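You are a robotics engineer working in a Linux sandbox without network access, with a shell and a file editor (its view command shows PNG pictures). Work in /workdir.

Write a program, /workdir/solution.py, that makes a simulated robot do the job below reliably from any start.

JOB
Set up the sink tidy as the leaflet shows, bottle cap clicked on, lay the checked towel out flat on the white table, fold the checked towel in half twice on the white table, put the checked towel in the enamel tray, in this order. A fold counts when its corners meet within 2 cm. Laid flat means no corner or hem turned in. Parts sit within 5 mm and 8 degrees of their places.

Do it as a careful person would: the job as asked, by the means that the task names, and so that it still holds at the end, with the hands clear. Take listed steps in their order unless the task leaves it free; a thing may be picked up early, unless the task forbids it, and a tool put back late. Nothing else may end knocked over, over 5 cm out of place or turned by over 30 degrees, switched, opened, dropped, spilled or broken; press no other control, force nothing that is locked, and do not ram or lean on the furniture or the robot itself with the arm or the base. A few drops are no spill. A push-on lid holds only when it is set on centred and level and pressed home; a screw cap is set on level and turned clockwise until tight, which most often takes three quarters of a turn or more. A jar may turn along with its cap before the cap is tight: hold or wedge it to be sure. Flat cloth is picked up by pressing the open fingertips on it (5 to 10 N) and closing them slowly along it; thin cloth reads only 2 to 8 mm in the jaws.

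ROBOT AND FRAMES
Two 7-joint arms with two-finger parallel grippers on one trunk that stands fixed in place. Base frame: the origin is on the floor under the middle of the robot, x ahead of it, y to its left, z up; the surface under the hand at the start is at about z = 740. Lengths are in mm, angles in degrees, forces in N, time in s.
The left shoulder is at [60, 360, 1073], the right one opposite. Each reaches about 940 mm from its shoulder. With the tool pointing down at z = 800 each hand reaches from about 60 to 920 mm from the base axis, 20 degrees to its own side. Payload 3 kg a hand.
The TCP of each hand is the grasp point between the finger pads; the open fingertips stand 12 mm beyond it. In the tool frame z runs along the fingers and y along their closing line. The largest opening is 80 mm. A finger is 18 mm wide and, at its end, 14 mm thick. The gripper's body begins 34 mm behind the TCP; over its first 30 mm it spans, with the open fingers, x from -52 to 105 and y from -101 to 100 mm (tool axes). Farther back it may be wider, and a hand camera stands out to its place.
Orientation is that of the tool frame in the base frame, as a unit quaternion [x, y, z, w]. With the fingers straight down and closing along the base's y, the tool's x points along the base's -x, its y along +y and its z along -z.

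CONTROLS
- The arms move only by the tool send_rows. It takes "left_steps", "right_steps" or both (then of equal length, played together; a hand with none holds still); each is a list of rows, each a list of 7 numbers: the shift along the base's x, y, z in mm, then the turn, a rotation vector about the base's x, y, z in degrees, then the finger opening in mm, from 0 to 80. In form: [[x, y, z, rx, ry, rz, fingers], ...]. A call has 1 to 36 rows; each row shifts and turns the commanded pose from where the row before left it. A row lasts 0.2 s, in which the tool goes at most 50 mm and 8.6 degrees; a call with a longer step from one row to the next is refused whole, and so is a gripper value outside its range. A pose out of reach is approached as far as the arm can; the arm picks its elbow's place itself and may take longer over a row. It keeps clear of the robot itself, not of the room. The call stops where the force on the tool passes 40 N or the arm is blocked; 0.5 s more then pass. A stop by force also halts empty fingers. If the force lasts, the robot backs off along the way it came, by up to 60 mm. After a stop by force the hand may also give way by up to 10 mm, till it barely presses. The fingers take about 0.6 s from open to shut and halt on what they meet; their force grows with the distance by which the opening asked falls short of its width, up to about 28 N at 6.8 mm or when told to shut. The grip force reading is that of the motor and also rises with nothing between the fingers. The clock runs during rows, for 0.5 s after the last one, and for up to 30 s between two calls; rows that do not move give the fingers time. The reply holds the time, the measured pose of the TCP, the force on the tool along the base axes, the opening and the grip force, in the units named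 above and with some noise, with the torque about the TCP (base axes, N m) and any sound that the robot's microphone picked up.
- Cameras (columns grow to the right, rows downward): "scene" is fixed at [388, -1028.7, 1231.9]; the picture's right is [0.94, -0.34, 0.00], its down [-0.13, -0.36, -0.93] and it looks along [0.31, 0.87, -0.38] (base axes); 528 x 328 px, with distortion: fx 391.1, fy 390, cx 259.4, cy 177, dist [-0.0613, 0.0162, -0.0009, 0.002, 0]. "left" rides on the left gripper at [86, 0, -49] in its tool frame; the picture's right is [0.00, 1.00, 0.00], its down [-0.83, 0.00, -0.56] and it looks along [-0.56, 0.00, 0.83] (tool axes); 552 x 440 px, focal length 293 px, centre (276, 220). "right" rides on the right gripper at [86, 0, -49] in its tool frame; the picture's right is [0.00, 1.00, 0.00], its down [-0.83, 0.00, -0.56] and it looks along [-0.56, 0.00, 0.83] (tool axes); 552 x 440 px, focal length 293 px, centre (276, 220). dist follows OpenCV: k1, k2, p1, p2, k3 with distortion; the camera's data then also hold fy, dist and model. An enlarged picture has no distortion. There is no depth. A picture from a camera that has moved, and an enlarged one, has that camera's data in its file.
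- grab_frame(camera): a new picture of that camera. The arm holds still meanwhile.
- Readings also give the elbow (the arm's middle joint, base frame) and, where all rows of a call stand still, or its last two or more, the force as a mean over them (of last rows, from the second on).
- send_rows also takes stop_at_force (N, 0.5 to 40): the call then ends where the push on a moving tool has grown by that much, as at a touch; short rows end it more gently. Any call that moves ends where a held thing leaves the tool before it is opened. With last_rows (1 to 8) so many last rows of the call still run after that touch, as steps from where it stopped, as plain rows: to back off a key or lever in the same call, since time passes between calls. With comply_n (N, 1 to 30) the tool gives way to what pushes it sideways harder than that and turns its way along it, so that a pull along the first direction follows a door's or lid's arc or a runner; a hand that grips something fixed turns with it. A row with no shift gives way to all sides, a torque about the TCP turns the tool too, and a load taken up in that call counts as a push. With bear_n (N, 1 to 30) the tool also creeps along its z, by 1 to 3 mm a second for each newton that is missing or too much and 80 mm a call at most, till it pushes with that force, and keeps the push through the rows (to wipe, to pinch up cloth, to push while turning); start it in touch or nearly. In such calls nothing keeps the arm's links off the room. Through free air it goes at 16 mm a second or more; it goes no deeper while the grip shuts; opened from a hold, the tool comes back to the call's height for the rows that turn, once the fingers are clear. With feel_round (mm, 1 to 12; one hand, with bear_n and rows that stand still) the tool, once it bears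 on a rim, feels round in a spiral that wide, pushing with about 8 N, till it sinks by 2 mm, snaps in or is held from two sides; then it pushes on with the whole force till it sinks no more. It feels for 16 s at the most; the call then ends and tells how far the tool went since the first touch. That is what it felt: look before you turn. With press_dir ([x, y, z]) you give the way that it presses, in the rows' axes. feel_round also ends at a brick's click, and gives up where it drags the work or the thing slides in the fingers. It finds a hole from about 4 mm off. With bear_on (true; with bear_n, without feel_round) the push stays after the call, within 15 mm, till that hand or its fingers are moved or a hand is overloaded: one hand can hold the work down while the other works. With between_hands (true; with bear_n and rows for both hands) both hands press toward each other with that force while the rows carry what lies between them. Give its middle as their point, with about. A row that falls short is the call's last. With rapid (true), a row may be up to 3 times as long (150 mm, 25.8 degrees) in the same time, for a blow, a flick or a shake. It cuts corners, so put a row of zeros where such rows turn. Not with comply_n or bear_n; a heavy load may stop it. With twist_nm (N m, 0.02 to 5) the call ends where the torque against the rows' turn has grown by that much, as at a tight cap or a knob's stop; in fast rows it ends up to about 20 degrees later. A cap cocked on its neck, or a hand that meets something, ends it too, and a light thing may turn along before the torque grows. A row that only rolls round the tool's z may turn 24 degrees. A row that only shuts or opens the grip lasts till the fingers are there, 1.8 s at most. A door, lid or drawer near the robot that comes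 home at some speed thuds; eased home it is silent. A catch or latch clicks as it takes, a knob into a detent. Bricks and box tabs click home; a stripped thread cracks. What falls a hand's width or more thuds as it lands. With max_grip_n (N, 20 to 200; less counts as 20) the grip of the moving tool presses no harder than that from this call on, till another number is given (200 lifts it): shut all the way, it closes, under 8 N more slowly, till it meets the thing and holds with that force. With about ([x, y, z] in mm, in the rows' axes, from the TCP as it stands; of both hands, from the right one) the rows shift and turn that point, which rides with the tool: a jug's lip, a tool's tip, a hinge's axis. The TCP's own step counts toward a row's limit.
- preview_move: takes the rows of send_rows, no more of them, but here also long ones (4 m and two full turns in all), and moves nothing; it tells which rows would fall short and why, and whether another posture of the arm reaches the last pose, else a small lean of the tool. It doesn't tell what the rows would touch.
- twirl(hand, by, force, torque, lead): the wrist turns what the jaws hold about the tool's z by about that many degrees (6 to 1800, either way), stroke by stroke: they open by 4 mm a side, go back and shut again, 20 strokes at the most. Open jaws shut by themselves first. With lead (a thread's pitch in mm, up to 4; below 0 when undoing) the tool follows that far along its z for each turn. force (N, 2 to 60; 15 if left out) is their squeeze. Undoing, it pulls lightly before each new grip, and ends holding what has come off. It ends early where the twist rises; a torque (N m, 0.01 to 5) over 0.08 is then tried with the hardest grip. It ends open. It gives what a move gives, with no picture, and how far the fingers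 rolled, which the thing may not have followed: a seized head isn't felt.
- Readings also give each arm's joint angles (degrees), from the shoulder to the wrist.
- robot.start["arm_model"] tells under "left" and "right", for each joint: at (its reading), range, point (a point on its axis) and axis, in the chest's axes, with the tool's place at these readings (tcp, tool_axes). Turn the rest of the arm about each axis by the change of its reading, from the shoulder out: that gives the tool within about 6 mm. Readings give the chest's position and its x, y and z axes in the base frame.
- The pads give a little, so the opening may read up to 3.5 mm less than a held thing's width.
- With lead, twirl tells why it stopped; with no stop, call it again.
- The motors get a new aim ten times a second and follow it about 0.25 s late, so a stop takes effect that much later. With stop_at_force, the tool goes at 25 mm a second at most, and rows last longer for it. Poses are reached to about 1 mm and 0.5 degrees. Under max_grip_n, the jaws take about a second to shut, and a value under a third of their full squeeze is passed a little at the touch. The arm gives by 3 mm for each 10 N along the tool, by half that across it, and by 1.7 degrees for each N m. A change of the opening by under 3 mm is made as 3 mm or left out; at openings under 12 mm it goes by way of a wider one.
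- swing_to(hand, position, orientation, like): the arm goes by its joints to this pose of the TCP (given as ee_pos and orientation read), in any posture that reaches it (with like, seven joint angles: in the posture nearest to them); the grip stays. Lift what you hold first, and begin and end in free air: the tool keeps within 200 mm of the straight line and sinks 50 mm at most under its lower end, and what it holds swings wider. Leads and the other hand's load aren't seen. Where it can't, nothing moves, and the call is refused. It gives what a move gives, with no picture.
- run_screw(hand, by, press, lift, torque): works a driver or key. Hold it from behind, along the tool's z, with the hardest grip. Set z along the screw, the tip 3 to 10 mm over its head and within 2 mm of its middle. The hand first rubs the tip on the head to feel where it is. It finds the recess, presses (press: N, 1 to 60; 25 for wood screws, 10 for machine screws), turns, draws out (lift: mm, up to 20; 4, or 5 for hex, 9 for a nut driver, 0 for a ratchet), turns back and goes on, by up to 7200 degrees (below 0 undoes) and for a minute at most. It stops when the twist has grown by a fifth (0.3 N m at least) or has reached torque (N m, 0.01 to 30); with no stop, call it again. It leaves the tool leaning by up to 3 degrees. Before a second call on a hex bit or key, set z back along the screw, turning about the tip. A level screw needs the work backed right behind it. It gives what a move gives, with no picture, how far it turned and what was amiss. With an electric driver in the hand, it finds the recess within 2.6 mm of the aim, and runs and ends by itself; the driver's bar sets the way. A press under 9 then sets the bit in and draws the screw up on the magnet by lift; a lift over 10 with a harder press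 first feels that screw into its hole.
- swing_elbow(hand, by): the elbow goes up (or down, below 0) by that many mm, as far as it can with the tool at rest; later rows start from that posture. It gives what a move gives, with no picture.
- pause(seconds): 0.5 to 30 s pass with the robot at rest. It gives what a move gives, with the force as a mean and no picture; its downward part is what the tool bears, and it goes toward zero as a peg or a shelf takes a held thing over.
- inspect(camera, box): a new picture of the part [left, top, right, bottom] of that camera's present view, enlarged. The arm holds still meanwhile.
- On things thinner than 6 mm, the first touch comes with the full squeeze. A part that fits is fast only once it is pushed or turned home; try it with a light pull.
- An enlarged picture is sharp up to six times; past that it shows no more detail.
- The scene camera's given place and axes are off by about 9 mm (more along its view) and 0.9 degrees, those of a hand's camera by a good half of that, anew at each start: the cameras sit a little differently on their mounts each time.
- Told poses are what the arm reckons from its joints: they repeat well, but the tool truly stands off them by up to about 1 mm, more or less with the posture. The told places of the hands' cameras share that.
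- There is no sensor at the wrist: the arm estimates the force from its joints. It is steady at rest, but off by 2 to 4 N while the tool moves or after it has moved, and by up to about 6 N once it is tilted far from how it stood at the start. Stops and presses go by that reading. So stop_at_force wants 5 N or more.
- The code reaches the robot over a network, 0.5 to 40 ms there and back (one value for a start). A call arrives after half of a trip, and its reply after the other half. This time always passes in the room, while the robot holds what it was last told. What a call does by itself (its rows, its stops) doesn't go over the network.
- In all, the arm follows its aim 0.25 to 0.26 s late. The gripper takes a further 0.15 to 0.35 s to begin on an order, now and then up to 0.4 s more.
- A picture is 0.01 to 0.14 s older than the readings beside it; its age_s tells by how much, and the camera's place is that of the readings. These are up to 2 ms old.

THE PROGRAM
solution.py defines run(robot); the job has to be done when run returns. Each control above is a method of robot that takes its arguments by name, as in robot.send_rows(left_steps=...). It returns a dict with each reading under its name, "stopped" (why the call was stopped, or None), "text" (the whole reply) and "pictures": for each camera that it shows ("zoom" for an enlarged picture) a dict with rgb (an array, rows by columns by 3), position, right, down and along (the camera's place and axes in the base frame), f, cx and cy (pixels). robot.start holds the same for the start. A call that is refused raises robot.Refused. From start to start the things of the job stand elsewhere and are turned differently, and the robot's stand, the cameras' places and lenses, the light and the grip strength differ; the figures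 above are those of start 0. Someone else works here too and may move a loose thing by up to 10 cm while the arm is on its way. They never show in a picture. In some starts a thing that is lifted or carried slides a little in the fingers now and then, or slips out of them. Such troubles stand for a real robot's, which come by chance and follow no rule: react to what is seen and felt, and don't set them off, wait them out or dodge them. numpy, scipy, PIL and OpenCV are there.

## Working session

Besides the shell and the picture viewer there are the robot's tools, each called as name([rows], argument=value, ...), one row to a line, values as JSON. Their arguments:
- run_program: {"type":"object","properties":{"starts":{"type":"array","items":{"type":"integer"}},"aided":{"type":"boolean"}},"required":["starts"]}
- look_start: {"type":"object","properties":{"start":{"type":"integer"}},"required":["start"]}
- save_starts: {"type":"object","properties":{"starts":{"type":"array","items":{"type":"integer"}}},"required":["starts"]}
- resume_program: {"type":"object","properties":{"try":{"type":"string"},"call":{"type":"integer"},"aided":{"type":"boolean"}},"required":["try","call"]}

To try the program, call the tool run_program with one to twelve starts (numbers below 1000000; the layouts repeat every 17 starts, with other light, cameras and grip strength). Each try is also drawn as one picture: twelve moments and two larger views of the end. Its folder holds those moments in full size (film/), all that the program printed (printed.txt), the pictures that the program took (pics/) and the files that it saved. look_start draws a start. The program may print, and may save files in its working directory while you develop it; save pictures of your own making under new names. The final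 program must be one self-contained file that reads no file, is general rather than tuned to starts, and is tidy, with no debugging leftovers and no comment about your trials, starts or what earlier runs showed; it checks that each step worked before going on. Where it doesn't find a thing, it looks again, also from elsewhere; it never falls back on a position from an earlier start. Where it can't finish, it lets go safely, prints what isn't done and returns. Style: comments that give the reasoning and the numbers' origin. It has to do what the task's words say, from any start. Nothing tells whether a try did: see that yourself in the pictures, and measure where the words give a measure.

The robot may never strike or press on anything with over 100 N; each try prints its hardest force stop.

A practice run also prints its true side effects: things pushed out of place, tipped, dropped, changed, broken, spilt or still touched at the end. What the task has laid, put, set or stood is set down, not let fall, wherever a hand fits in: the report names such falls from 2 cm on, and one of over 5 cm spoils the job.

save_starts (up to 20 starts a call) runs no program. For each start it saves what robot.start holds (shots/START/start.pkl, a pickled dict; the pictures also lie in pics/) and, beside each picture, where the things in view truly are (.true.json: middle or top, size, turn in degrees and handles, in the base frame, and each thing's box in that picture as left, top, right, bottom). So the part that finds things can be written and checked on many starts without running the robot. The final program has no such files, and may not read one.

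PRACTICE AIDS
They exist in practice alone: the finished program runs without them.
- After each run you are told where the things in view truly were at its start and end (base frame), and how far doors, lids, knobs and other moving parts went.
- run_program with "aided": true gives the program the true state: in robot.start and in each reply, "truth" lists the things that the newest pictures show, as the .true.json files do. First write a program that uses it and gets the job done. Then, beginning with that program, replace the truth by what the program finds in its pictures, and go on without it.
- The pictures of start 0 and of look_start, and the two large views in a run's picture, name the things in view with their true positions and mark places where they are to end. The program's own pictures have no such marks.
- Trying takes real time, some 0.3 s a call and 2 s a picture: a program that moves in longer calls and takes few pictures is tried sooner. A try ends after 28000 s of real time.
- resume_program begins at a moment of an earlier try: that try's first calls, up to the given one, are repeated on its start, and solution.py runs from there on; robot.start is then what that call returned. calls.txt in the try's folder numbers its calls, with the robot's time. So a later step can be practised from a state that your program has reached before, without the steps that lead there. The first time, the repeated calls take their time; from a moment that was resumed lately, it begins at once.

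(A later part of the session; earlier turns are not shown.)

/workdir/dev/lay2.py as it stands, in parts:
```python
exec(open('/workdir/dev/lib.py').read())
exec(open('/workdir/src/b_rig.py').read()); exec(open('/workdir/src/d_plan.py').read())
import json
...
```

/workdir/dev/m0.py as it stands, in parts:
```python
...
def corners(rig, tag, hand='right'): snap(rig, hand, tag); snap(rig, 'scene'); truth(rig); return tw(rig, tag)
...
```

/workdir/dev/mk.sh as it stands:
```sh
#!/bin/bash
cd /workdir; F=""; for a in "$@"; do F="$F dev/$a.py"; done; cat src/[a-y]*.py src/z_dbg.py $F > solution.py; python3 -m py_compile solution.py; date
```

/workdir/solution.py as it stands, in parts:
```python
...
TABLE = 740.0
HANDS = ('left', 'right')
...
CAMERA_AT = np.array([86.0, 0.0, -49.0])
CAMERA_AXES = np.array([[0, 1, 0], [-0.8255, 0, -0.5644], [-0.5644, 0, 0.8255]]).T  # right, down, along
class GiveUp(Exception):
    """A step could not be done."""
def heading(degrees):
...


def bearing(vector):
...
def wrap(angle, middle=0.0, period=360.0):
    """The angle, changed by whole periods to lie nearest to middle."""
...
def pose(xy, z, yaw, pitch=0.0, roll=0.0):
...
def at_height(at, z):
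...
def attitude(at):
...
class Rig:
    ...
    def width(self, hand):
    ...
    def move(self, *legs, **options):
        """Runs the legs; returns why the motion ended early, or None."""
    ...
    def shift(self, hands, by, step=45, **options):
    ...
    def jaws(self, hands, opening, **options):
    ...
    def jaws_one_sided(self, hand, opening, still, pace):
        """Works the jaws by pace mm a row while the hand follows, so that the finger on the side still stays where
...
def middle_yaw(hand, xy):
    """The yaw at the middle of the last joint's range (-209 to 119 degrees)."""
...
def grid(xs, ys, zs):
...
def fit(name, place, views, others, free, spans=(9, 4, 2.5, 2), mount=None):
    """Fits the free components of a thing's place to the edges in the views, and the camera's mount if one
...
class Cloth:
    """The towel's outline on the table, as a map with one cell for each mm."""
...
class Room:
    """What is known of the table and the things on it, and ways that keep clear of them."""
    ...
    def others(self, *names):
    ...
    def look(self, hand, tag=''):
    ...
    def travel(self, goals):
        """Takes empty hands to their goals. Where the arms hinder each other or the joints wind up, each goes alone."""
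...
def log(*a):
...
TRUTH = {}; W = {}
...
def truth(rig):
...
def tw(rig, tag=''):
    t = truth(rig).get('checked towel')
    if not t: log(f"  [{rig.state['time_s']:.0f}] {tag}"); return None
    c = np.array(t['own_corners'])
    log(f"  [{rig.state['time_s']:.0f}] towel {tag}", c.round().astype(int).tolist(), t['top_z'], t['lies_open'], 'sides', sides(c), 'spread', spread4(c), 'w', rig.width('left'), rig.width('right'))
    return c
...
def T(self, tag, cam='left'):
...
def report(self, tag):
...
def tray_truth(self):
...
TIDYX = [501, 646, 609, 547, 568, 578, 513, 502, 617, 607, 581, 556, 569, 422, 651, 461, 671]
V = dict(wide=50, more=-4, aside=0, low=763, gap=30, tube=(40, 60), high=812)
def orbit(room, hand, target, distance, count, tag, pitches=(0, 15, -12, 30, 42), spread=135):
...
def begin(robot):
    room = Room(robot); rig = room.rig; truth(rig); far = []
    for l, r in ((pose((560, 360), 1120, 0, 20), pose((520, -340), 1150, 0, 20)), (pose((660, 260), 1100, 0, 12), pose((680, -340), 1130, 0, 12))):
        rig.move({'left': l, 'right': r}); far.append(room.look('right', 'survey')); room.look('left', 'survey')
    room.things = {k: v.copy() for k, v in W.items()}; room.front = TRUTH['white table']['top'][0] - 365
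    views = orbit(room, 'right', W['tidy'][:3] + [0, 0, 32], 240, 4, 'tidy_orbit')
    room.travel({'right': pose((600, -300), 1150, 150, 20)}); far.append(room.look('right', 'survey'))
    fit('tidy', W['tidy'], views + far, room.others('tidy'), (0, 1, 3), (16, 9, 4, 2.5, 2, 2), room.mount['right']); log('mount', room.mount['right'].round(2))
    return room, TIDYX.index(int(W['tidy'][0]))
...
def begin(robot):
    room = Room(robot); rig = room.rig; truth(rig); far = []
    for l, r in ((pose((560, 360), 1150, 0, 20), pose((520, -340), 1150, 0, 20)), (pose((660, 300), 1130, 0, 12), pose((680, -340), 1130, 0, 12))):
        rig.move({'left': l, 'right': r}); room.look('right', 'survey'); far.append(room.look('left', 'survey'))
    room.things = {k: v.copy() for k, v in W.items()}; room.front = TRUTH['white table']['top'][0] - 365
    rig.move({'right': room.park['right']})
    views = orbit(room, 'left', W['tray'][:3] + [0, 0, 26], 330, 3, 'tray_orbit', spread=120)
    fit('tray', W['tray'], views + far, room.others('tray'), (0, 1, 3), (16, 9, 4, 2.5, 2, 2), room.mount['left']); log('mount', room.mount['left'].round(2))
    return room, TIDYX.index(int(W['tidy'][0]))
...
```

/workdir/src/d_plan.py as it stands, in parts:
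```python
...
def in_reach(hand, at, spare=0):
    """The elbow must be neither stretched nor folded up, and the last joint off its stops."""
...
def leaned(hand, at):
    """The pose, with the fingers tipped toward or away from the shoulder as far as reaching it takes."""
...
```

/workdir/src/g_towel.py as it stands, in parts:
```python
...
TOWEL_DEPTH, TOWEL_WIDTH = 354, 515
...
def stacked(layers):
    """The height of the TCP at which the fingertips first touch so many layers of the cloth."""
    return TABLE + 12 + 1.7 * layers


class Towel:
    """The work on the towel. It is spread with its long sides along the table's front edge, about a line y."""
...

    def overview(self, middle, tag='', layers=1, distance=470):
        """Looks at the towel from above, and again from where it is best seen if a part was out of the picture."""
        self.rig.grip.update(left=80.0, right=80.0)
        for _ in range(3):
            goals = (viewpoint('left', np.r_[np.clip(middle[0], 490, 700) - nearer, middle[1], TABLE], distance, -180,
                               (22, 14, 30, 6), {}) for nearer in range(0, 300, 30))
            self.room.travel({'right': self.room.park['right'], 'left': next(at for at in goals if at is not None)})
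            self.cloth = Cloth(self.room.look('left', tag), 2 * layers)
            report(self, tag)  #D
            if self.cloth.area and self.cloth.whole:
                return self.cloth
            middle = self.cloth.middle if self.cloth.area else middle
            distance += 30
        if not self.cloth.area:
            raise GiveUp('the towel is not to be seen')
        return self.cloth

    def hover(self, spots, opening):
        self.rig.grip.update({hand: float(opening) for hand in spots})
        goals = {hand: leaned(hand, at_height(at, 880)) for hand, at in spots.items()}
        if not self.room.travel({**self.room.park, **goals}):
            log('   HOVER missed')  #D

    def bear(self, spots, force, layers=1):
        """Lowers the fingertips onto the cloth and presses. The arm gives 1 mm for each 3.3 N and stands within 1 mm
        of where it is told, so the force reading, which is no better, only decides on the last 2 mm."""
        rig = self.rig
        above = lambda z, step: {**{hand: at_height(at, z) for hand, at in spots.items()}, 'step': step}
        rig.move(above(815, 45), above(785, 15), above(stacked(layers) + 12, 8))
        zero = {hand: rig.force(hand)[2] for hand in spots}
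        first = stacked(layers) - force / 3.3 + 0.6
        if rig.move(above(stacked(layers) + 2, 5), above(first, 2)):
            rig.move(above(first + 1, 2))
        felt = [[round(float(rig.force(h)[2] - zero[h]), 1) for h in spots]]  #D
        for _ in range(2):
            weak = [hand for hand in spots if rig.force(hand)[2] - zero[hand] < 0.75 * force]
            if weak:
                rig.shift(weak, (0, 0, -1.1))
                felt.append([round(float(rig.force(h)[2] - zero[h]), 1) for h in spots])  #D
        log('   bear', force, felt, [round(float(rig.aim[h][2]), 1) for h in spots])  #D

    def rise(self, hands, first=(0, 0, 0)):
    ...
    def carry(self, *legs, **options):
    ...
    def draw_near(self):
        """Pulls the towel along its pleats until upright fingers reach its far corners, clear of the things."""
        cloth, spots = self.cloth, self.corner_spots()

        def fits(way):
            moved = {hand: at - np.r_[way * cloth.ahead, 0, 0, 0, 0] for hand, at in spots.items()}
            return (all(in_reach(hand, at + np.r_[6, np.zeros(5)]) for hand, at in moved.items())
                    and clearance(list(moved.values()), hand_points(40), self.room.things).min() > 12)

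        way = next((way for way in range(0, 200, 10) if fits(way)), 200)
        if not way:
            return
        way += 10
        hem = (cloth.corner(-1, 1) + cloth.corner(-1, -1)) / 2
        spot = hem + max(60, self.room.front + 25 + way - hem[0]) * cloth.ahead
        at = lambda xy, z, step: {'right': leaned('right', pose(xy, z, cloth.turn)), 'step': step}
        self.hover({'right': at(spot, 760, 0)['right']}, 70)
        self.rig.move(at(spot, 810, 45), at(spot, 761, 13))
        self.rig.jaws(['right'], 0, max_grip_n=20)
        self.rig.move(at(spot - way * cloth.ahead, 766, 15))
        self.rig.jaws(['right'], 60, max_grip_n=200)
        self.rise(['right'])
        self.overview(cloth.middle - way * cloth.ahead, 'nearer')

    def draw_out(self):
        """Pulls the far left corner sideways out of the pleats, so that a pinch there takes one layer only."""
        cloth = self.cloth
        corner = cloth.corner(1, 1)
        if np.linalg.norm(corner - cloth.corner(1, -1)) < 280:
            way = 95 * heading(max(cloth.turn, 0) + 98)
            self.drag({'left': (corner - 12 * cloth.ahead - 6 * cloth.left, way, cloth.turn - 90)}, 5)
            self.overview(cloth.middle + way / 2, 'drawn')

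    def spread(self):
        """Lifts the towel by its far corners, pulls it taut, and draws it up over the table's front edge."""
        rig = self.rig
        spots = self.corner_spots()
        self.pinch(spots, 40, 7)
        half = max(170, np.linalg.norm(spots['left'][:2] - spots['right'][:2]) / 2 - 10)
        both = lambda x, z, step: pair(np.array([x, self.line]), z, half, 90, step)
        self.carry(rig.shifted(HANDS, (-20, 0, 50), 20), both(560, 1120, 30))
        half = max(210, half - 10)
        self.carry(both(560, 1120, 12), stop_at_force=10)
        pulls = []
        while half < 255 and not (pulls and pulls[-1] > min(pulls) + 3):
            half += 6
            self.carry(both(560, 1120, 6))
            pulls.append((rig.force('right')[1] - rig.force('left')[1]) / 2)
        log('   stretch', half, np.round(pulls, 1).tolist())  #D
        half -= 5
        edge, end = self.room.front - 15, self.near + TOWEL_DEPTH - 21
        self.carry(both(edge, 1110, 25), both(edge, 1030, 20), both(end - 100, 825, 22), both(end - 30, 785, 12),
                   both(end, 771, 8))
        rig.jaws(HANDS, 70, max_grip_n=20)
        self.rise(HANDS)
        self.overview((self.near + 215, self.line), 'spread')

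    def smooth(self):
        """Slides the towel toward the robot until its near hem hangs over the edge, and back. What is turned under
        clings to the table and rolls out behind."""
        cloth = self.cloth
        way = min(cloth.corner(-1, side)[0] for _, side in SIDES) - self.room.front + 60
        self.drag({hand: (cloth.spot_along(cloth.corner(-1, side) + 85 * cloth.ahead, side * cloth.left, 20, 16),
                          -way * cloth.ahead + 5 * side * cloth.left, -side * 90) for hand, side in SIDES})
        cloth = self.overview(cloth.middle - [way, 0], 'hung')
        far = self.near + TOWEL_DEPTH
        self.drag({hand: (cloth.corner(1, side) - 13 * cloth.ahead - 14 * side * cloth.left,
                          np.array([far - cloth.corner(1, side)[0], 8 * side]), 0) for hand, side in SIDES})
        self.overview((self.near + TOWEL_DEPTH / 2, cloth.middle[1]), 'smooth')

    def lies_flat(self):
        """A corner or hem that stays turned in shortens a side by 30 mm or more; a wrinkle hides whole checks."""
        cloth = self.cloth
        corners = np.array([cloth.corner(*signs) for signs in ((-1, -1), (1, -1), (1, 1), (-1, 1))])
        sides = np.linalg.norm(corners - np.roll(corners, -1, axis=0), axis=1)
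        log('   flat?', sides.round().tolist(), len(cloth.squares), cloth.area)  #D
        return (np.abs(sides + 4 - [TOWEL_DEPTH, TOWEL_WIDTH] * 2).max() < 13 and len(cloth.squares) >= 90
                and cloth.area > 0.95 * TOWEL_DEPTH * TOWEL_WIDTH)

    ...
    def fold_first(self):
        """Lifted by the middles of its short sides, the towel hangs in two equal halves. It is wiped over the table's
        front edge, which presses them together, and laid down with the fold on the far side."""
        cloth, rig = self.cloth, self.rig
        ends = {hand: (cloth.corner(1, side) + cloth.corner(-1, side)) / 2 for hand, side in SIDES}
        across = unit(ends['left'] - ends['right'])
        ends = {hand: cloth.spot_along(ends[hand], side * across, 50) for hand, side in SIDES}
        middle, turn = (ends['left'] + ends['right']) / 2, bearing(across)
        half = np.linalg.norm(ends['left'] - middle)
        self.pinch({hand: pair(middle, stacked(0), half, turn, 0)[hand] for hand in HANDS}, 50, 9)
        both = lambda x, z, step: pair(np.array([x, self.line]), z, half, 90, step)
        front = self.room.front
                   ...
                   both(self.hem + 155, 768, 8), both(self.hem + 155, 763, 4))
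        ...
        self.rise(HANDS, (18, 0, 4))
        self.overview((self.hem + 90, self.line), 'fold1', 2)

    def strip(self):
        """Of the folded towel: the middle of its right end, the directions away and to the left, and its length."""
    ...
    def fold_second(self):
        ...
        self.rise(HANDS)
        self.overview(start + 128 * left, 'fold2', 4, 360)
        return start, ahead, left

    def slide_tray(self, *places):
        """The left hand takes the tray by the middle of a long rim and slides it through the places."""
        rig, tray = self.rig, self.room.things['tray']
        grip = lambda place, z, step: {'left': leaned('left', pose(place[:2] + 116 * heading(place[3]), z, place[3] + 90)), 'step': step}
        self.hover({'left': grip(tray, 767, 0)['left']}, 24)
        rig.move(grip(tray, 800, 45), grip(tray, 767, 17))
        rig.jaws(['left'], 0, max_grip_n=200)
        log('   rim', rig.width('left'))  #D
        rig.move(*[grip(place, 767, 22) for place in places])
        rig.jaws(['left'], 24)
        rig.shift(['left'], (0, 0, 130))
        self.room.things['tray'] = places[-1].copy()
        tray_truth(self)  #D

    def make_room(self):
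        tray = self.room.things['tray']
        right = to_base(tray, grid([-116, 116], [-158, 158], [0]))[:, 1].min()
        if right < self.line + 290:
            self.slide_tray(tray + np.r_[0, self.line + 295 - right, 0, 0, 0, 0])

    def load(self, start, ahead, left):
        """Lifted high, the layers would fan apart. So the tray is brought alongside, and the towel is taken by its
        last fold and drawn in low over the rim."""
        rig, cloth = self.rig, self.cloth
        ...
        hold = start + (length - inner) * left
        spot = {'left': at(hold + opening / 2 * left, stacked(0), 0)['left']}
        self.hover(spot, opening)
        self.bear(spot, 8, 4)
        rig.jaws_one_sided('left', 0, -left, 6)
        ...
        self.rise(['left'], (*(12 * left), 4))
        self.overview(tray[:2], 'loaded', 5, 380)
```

```bash
cd /workdir && cat > dev/ed.py <<'E'
def sub(f, a, b):
    s = open(f).read(); assert s.count(a) == 1, (f, a, s.count(a)); open(f, 'w').write(s.replace(a, b))
def between(f, a, b, new):
    s = open(f).read(); i = s.index(a); j = s.index(b, i) if b else len(s); open(f, 'w').write(s[:i] + new + s[j:])
E
python - <<'E'
exec(open('dev/ed.py').read())
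open('src/d_plan.py', 'a').write('''

def overlook(hand, corners, yaw):
    """The pose in reach whose camera is nearest to the corners and has them all in its picture, above the fingers."""
    def merit(at):
        seen = (attitude(at).inv().apply(corners - at[:3]) - CAMERA_AT) @ CAMERA_AXES
        across, down = 293 * seen[:, :2].T / seen[:, 2]
        spare = np.min([276 - np.abs(across), 220 + down, 70 - down])  # pixels; the fingers begin 70 below the centre
        return 10 * min(spare, 18) - np.linalg.norm(seen, axis=1).max()

    poses = (pose((x, corners[:, 1].mean()), z, yaw, pitch) for x in range(400, 780, 30)
             for z in range(960, 1260, 30) for pitch in range(-2, 35, 6))
    return max((at for at in poses if in_reach(hand, at, 20)), key=merit)
''')
g = 'src/g_towel.py'
between(g, "    def overview(", "    def hover(", '''    def overview(self, middle, size=(TOWEL_DEPTH, TOWEL_WIDTH), layers=1, tag=''):
        """Looks at the towel from above, and again at a wider field if a part of it was out of the picture."""
        self.rig.grip.update(left=80.0, right=80.0)
        low, high = middle - np.divide(size, 2), middle + np.divide(size, 2)
        for _ in range(3):
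            goal = overlook('left', grid(*zip(low, high), [TABLE]), -180)
            self.room.travel({'right': self.room.park['right'], 'left': goal})
            self.cloth = Cloth(self.room.look('left', tag), 2 * layers)
            report(self, tag)  #D
            if not self.cloth.area:
                low, high = low - 60, high + 60
            elif self.cloth.whole:
                break
            else:
                low, high = self.cloth.outline.min(axis=0) - 35, self.cloth.outline.max(axis=0) + 35
        if not self.cloth.area:
            raise GiveUp('the towel is not to be seen')
        return self.cloth

''')
sub(g, "self.overview(cloth.middle - way * cloth.ahead, 'nearer')", "self.overview(cloth.middle - way * cloth.ahead, cloth.size + 50, tag='nearer')")
sub(g, "self.overview(cloth.middle + way / 2, 'drawn')", "self.overview(cloth.middle + way / 2, cloth.size + [50, 140], tag='drawn')")
sub(g, "self.overview((self.near + 215, self.line), 'spread')", "self.overview(np.array([self.near + 190, self.line]), (390, 540), tag='spread')")
sub(g, "self.overview(cloth.middle - [way, 0], 'hung')", "self.overview(cloth.middle - [way - 30, 0], (330, 540), tag='hung')")
sub(g, "self.overview((self.near + TOWEL_DEPTH / 2, cloth.middle[1]), 'smooth')", "self.overview(np.array([self.near + TOWEL_DEPTH / 2, cloth.middle[1]]), tag='smooth')")
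sub(g, "self.overview((self.hem + 90, self.line), 'fold1', 2)", "self.overview(np.array([self.hem + 88, self.line]), (200, 530), 2, tag='fold1')")
sub(g, "self.overview(start + 128 * left, 'fold2', 4, 360)", "self.overview(start + 128 * left, (230, 320), 4, tag='fold2')")
sub(g, "self.overview(tray[:2], 'loaded', 5, 380)", "self.overview(tray[:2], (270, 360), 5, tag='loaded')")
sub(g, "return TABLE + 12 + 1.7 * layers", "return TABLE + 12.6 + 1.1 * layers")
sub(g, "        for _ in range(2):\n            weak", "        for _ in range(3):\n            weak")
sub(g, "np.abs(sides + 4 - [TOWEL_DEPTH, TOWEL_WIDTH] * 2).max() < 13 and len(cloth.squares) >= 90", "np.abs(sides + 4 - [TOWEL_DEPTH, TOWEL_WIDTH] * 2).max() < 9 and len(cloth.squares) >= 88")
between(g, "    def slide_tray(", "    def make_room(", '''    def slide_tray(self, *places):
        """The left hand takes the tray by the middle of its leading long rim and draws it through the places, that
        rim a little raised so that it cannot catch in the gap between the tables."""
        rig, tray = self.rig, self.room.things['tray']
        side = 0 if (places[-1] - tray)[:2] @ heading(tray[3]) > 0 else 180
        halfway = (tray + places[-1]) / 2
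        turn = wrap(halfway[3] + 90, middle_yaw('left', halfway), 180) - halfway[3]

        def grip(place, z, step):
            return {'left': leaned('left', pose(place[:2] + 116 * heading(place[3] + side), z, place[3] + turn)),
                    'step': step}

        self.hover({'left': grip(tray, 767, 0)['left']}, 24)
        rig.move(grip(tray, 800, 45), grip(tray, 767, 17))
        rig.jaws(['left'], 0, max_grip_n=200)
        log('   rim', rig.width('left'))  #D
        rig.move(grip(tray, 772, 5), *[grip(place, 772, 22) for place in places], grip(places[-1], 767, 5))
        rig.jaws(['left'], 24)
        rig.shift(['left'], (0, 0, 130))
        self.room.things['tray'] = places[-1].copy()
        tray_truth(self)  #D

''')
sub(g, "spot = {'left': at(hold + opening / 2 * left, stacked(0), 0)['left']}\n        self.hover(spot, opening)\n        self.bear(spot, 8, 4)", "spot = {'left': at(hold + opening / 2 * left, stacked(0), 0)['left'] - np.r_[np.zeros(5), 2]}\n        self.hover(spot, opening)\n        self.bear(spot, 8, 2)")
E
cat > dev/u3.py <<'E'
def fold2(self):
    rig = self.rig; start, ahead, left, length = self.strip(); flap = V['flap']; opening = flap + 8
    log('   strip', start, round(bearing(ahead), 1), length)
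    at = lambda s, z, step, aside=0, r=0: {'left': leaned('left', pose(start + s * left + aside * ahead, z, bearing(ahead), 0, r)), 'step': step}
    spot = {'left': at(length - flap + opening / 2, 752, 0, V['lane'], -2)['left']}
    self.hover(spot, opening); self.bear(spot, 10, 1); rig.jaws_one_sided('left', 0, -left, 6); w = [rig.width('left')]; T(self, 'shut')
    radius = (length - 2 * flap + V['more']) / 2
    self.carry(*[at(length - flap - radius * (1 - np.cos(k)), 752 + 16 * k / np.pi + 0.92 * radius * np.sin(k), 24, V['lane'] + V['aside'] * k / np.pi) for k in np.linspace(0, np.pi, 25)[1:]])
    T(self, 'placed'); w.append(rig.width('left'))
    rig.jaws_one_sided('left', 30, left, 10)
    if V['sweep']: rig.move(at(flap - 19, 763, 5, V['lane']), at(-25, 763, 10, V['lane']))
    rig.shift(['left'], (0, 0, 130), 30); T(self, 'opened'); rel(self, f"\n{flap} {V['lane']} sw{V['sweep']} m{V['method']} {w} opened")
    if V['method'] == 1:
        pin = {'left': pose(start + 232 * left, stacked(0), bearing(left) - 180, -15)}
        over = lambda s, z, step, a=0: {'right': pose(start + s * left + a * ahead, z, bearing(left), -15 * np.clip(s / 100, 0, 1)), 'step': step}
        self.hover({**pin, 'right': over(20, 0, 0)['right']}, 70); self.bear(pin, 7, 4)
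        for a, b in ((0, 0), (-20, -35), (20, 35)):
            rig.move(over(90, 795, 30, a), over(90, V['low'], 12, a), over(-5, V['low'], 10, b), over(-10, 800, 15, b))
            T(self, 'stroked', 'right'); rel(self, '')
        self.rise(HANDS)
    else:
        for j, a in enumerate((0, -55, 50)):
            spot = {'left': pose(start + (flap + 42) * left + a * ahead, 752, bearing(ahead), 0, -1.5)}
            if j: rig.grip['left'] = 0.0; rig.move({'left': at_height(spot['left'], 815)})
            else: self.hover(spot, 0)
            self.bear(spot, 5, 4); rig.jaws_one_sided('left', 80, left, 10); rig.shift(['left'], (0, 0, 50), 20); T(self, 'stroked'); rel(self, '')
        rig.shift(['left'], (0, 0, 80))
    self.overview(start + 128 * left, (230, 320), 4, tag='fold2')
    return start, ahead, left
def rel(self, tag):
    t = np.array(TRUTH['checked towel']['own_corners']); print(tag, (t - t[1])[2:].astype(int).tolist(), end=' ')
def begin(robot):
    room = Room(robot); rig = room.rig; truth(rig); far = []
    for l, r in ((pose((560, 360), 1150, 0, 20), pose((520, -340), 1150, 0, 20)), (pose((660, 300), 1130, 0, 12), pose((680, -340), 1130, 0, 12))):
        rig.move({'left': l, 'right': r}); room.look('right', 'survey'); far.append(room.look('left', 'survey'))
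    room.things = {k: v.copy() for k, v in W.items()}; room.front = TRUTH['white table']['top'][0] - 365
    rig.move({'right': room.park['right']})
    views = orbit(room, 'left', W['tray'][:3] + [0, 0, 26], 330, 3, 'tray_orbit', spread=120)
    fit('tray', W['tray'], views + far, room.others('tray'), (0, 1, 3), (16, 9, 4, 2.5, 2, 2), room.mount['left']); log('mount', room.mount['left'].round(2))
    return room, TIDYX.index(int(W['tidy'][0]))
def run(robot):
    room, s = begin(robot); k = ORDER.index(s)
    V.update(flap=(50, 40)[k % 2], sweep=k // 2 % 2, method=1 + k // 6, lane=-8, low=760, high=(812, 800)[k // 3 % 2], gap=55, aside=-4, tube=(46, 56)); log(V)
    try:
        towel = Towel(room); home = room.things['tray'].copy(); log('line', towel.line, 'front', room.front)
        towel.make_room()
        towel.overview(np.array(TRUTH['checked towel']['corners']).mean(0)[:2], (420, 330), tag='pleated')
        towel.draw_near(); towel.draw_out(); towel.spread(); towel.smooth(); print(towel.lies_flat(), end=' ')
        towel.fold_first()
        towel.load(*fold2(towel))
    except GiveUp as e: print('GAVE UP', e)
ORDER = [1, 2, 3, 4, 6, 7, 8, 9, 12, 13, 15, 16]
E
dev/mk.sh u1 u3 && python - <<'E'
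exec(open('/workdir/solution.py').read())
import time
for mid,size in (((462,300),(354,515)),((662,100),(354,515)),((675,300),(390,540)),((468,80),(200,530)),((540,100),(420,330)),((480,0),(230,320)),((480,520),(270,360))):
    t=time.process_time(); lo,hi=np.array(mid)-np.divide(size,2),np.array(mid)+np.divide(size,2); c=grid(*zip(lo,hi),[TABLE]); at=overlook('left',c,-180)
    seen = (attitude(at).inv().apply(c - at[:3]) - CAMERA_AT) @ CAMERA_AXES
    print(mid,size,at,(293*seen[:,:2]/seen[:,2:]).round().tolist(),round(time.process_time()-t,2))
E
```

```text
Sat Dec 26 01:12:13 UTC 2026
(462, 300) (354, 515) [ 400.  300. 1110. -180.   22.    0.] [[159.0, 47.0], [189.0, -198.0], [-159.0, 47.0], [-189.0, -198.0]] 0.06
(662, 100) (354, 515) [ 610.  100. 1110. -180.   22.    0.] [[158.0, 53.0], [188.0, -189.0], [-158.0, 53.0], [-188.0, -189.0]] 0.06
(675, 300) (390, 540) [ 610.  300. 1170. -180.   22.    0.] [[147.0, 43.0], [174.0, -196.0], [-147.0, 43.0], [-174.0, -196.0]] 0.06
(468, 80) (200, 530) [ 430.   80.  990. -180.   22.    0.] [[224.0, 43.0], [256.0, -140.0], [-224.0, 43.0], [-256.0, -140.0]] 0.06
(540, 100) (420, 330) [ 490.  100. 1200. -180.   22.    0.] [[84.0, 52.0], [100.0, -188.0], [-84.0, 52.0], [-100.0, -188.0]] 0.06
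(480, 0) (230, 320) [ 400.    0.  960. -180.   28.    0.] [[150.0, 51.0], [164.0, -179.0], [-150.0, 51.0], [-164.0, -179.0]] 0.06
(480, 520) (270, 360) [ 430.  520. 1020. -180.   22.    0.] [[139.0, 51.0], [163.0, -179.0], [-139.0, 51.0], [-163.0, -179.0]] 0.06
```

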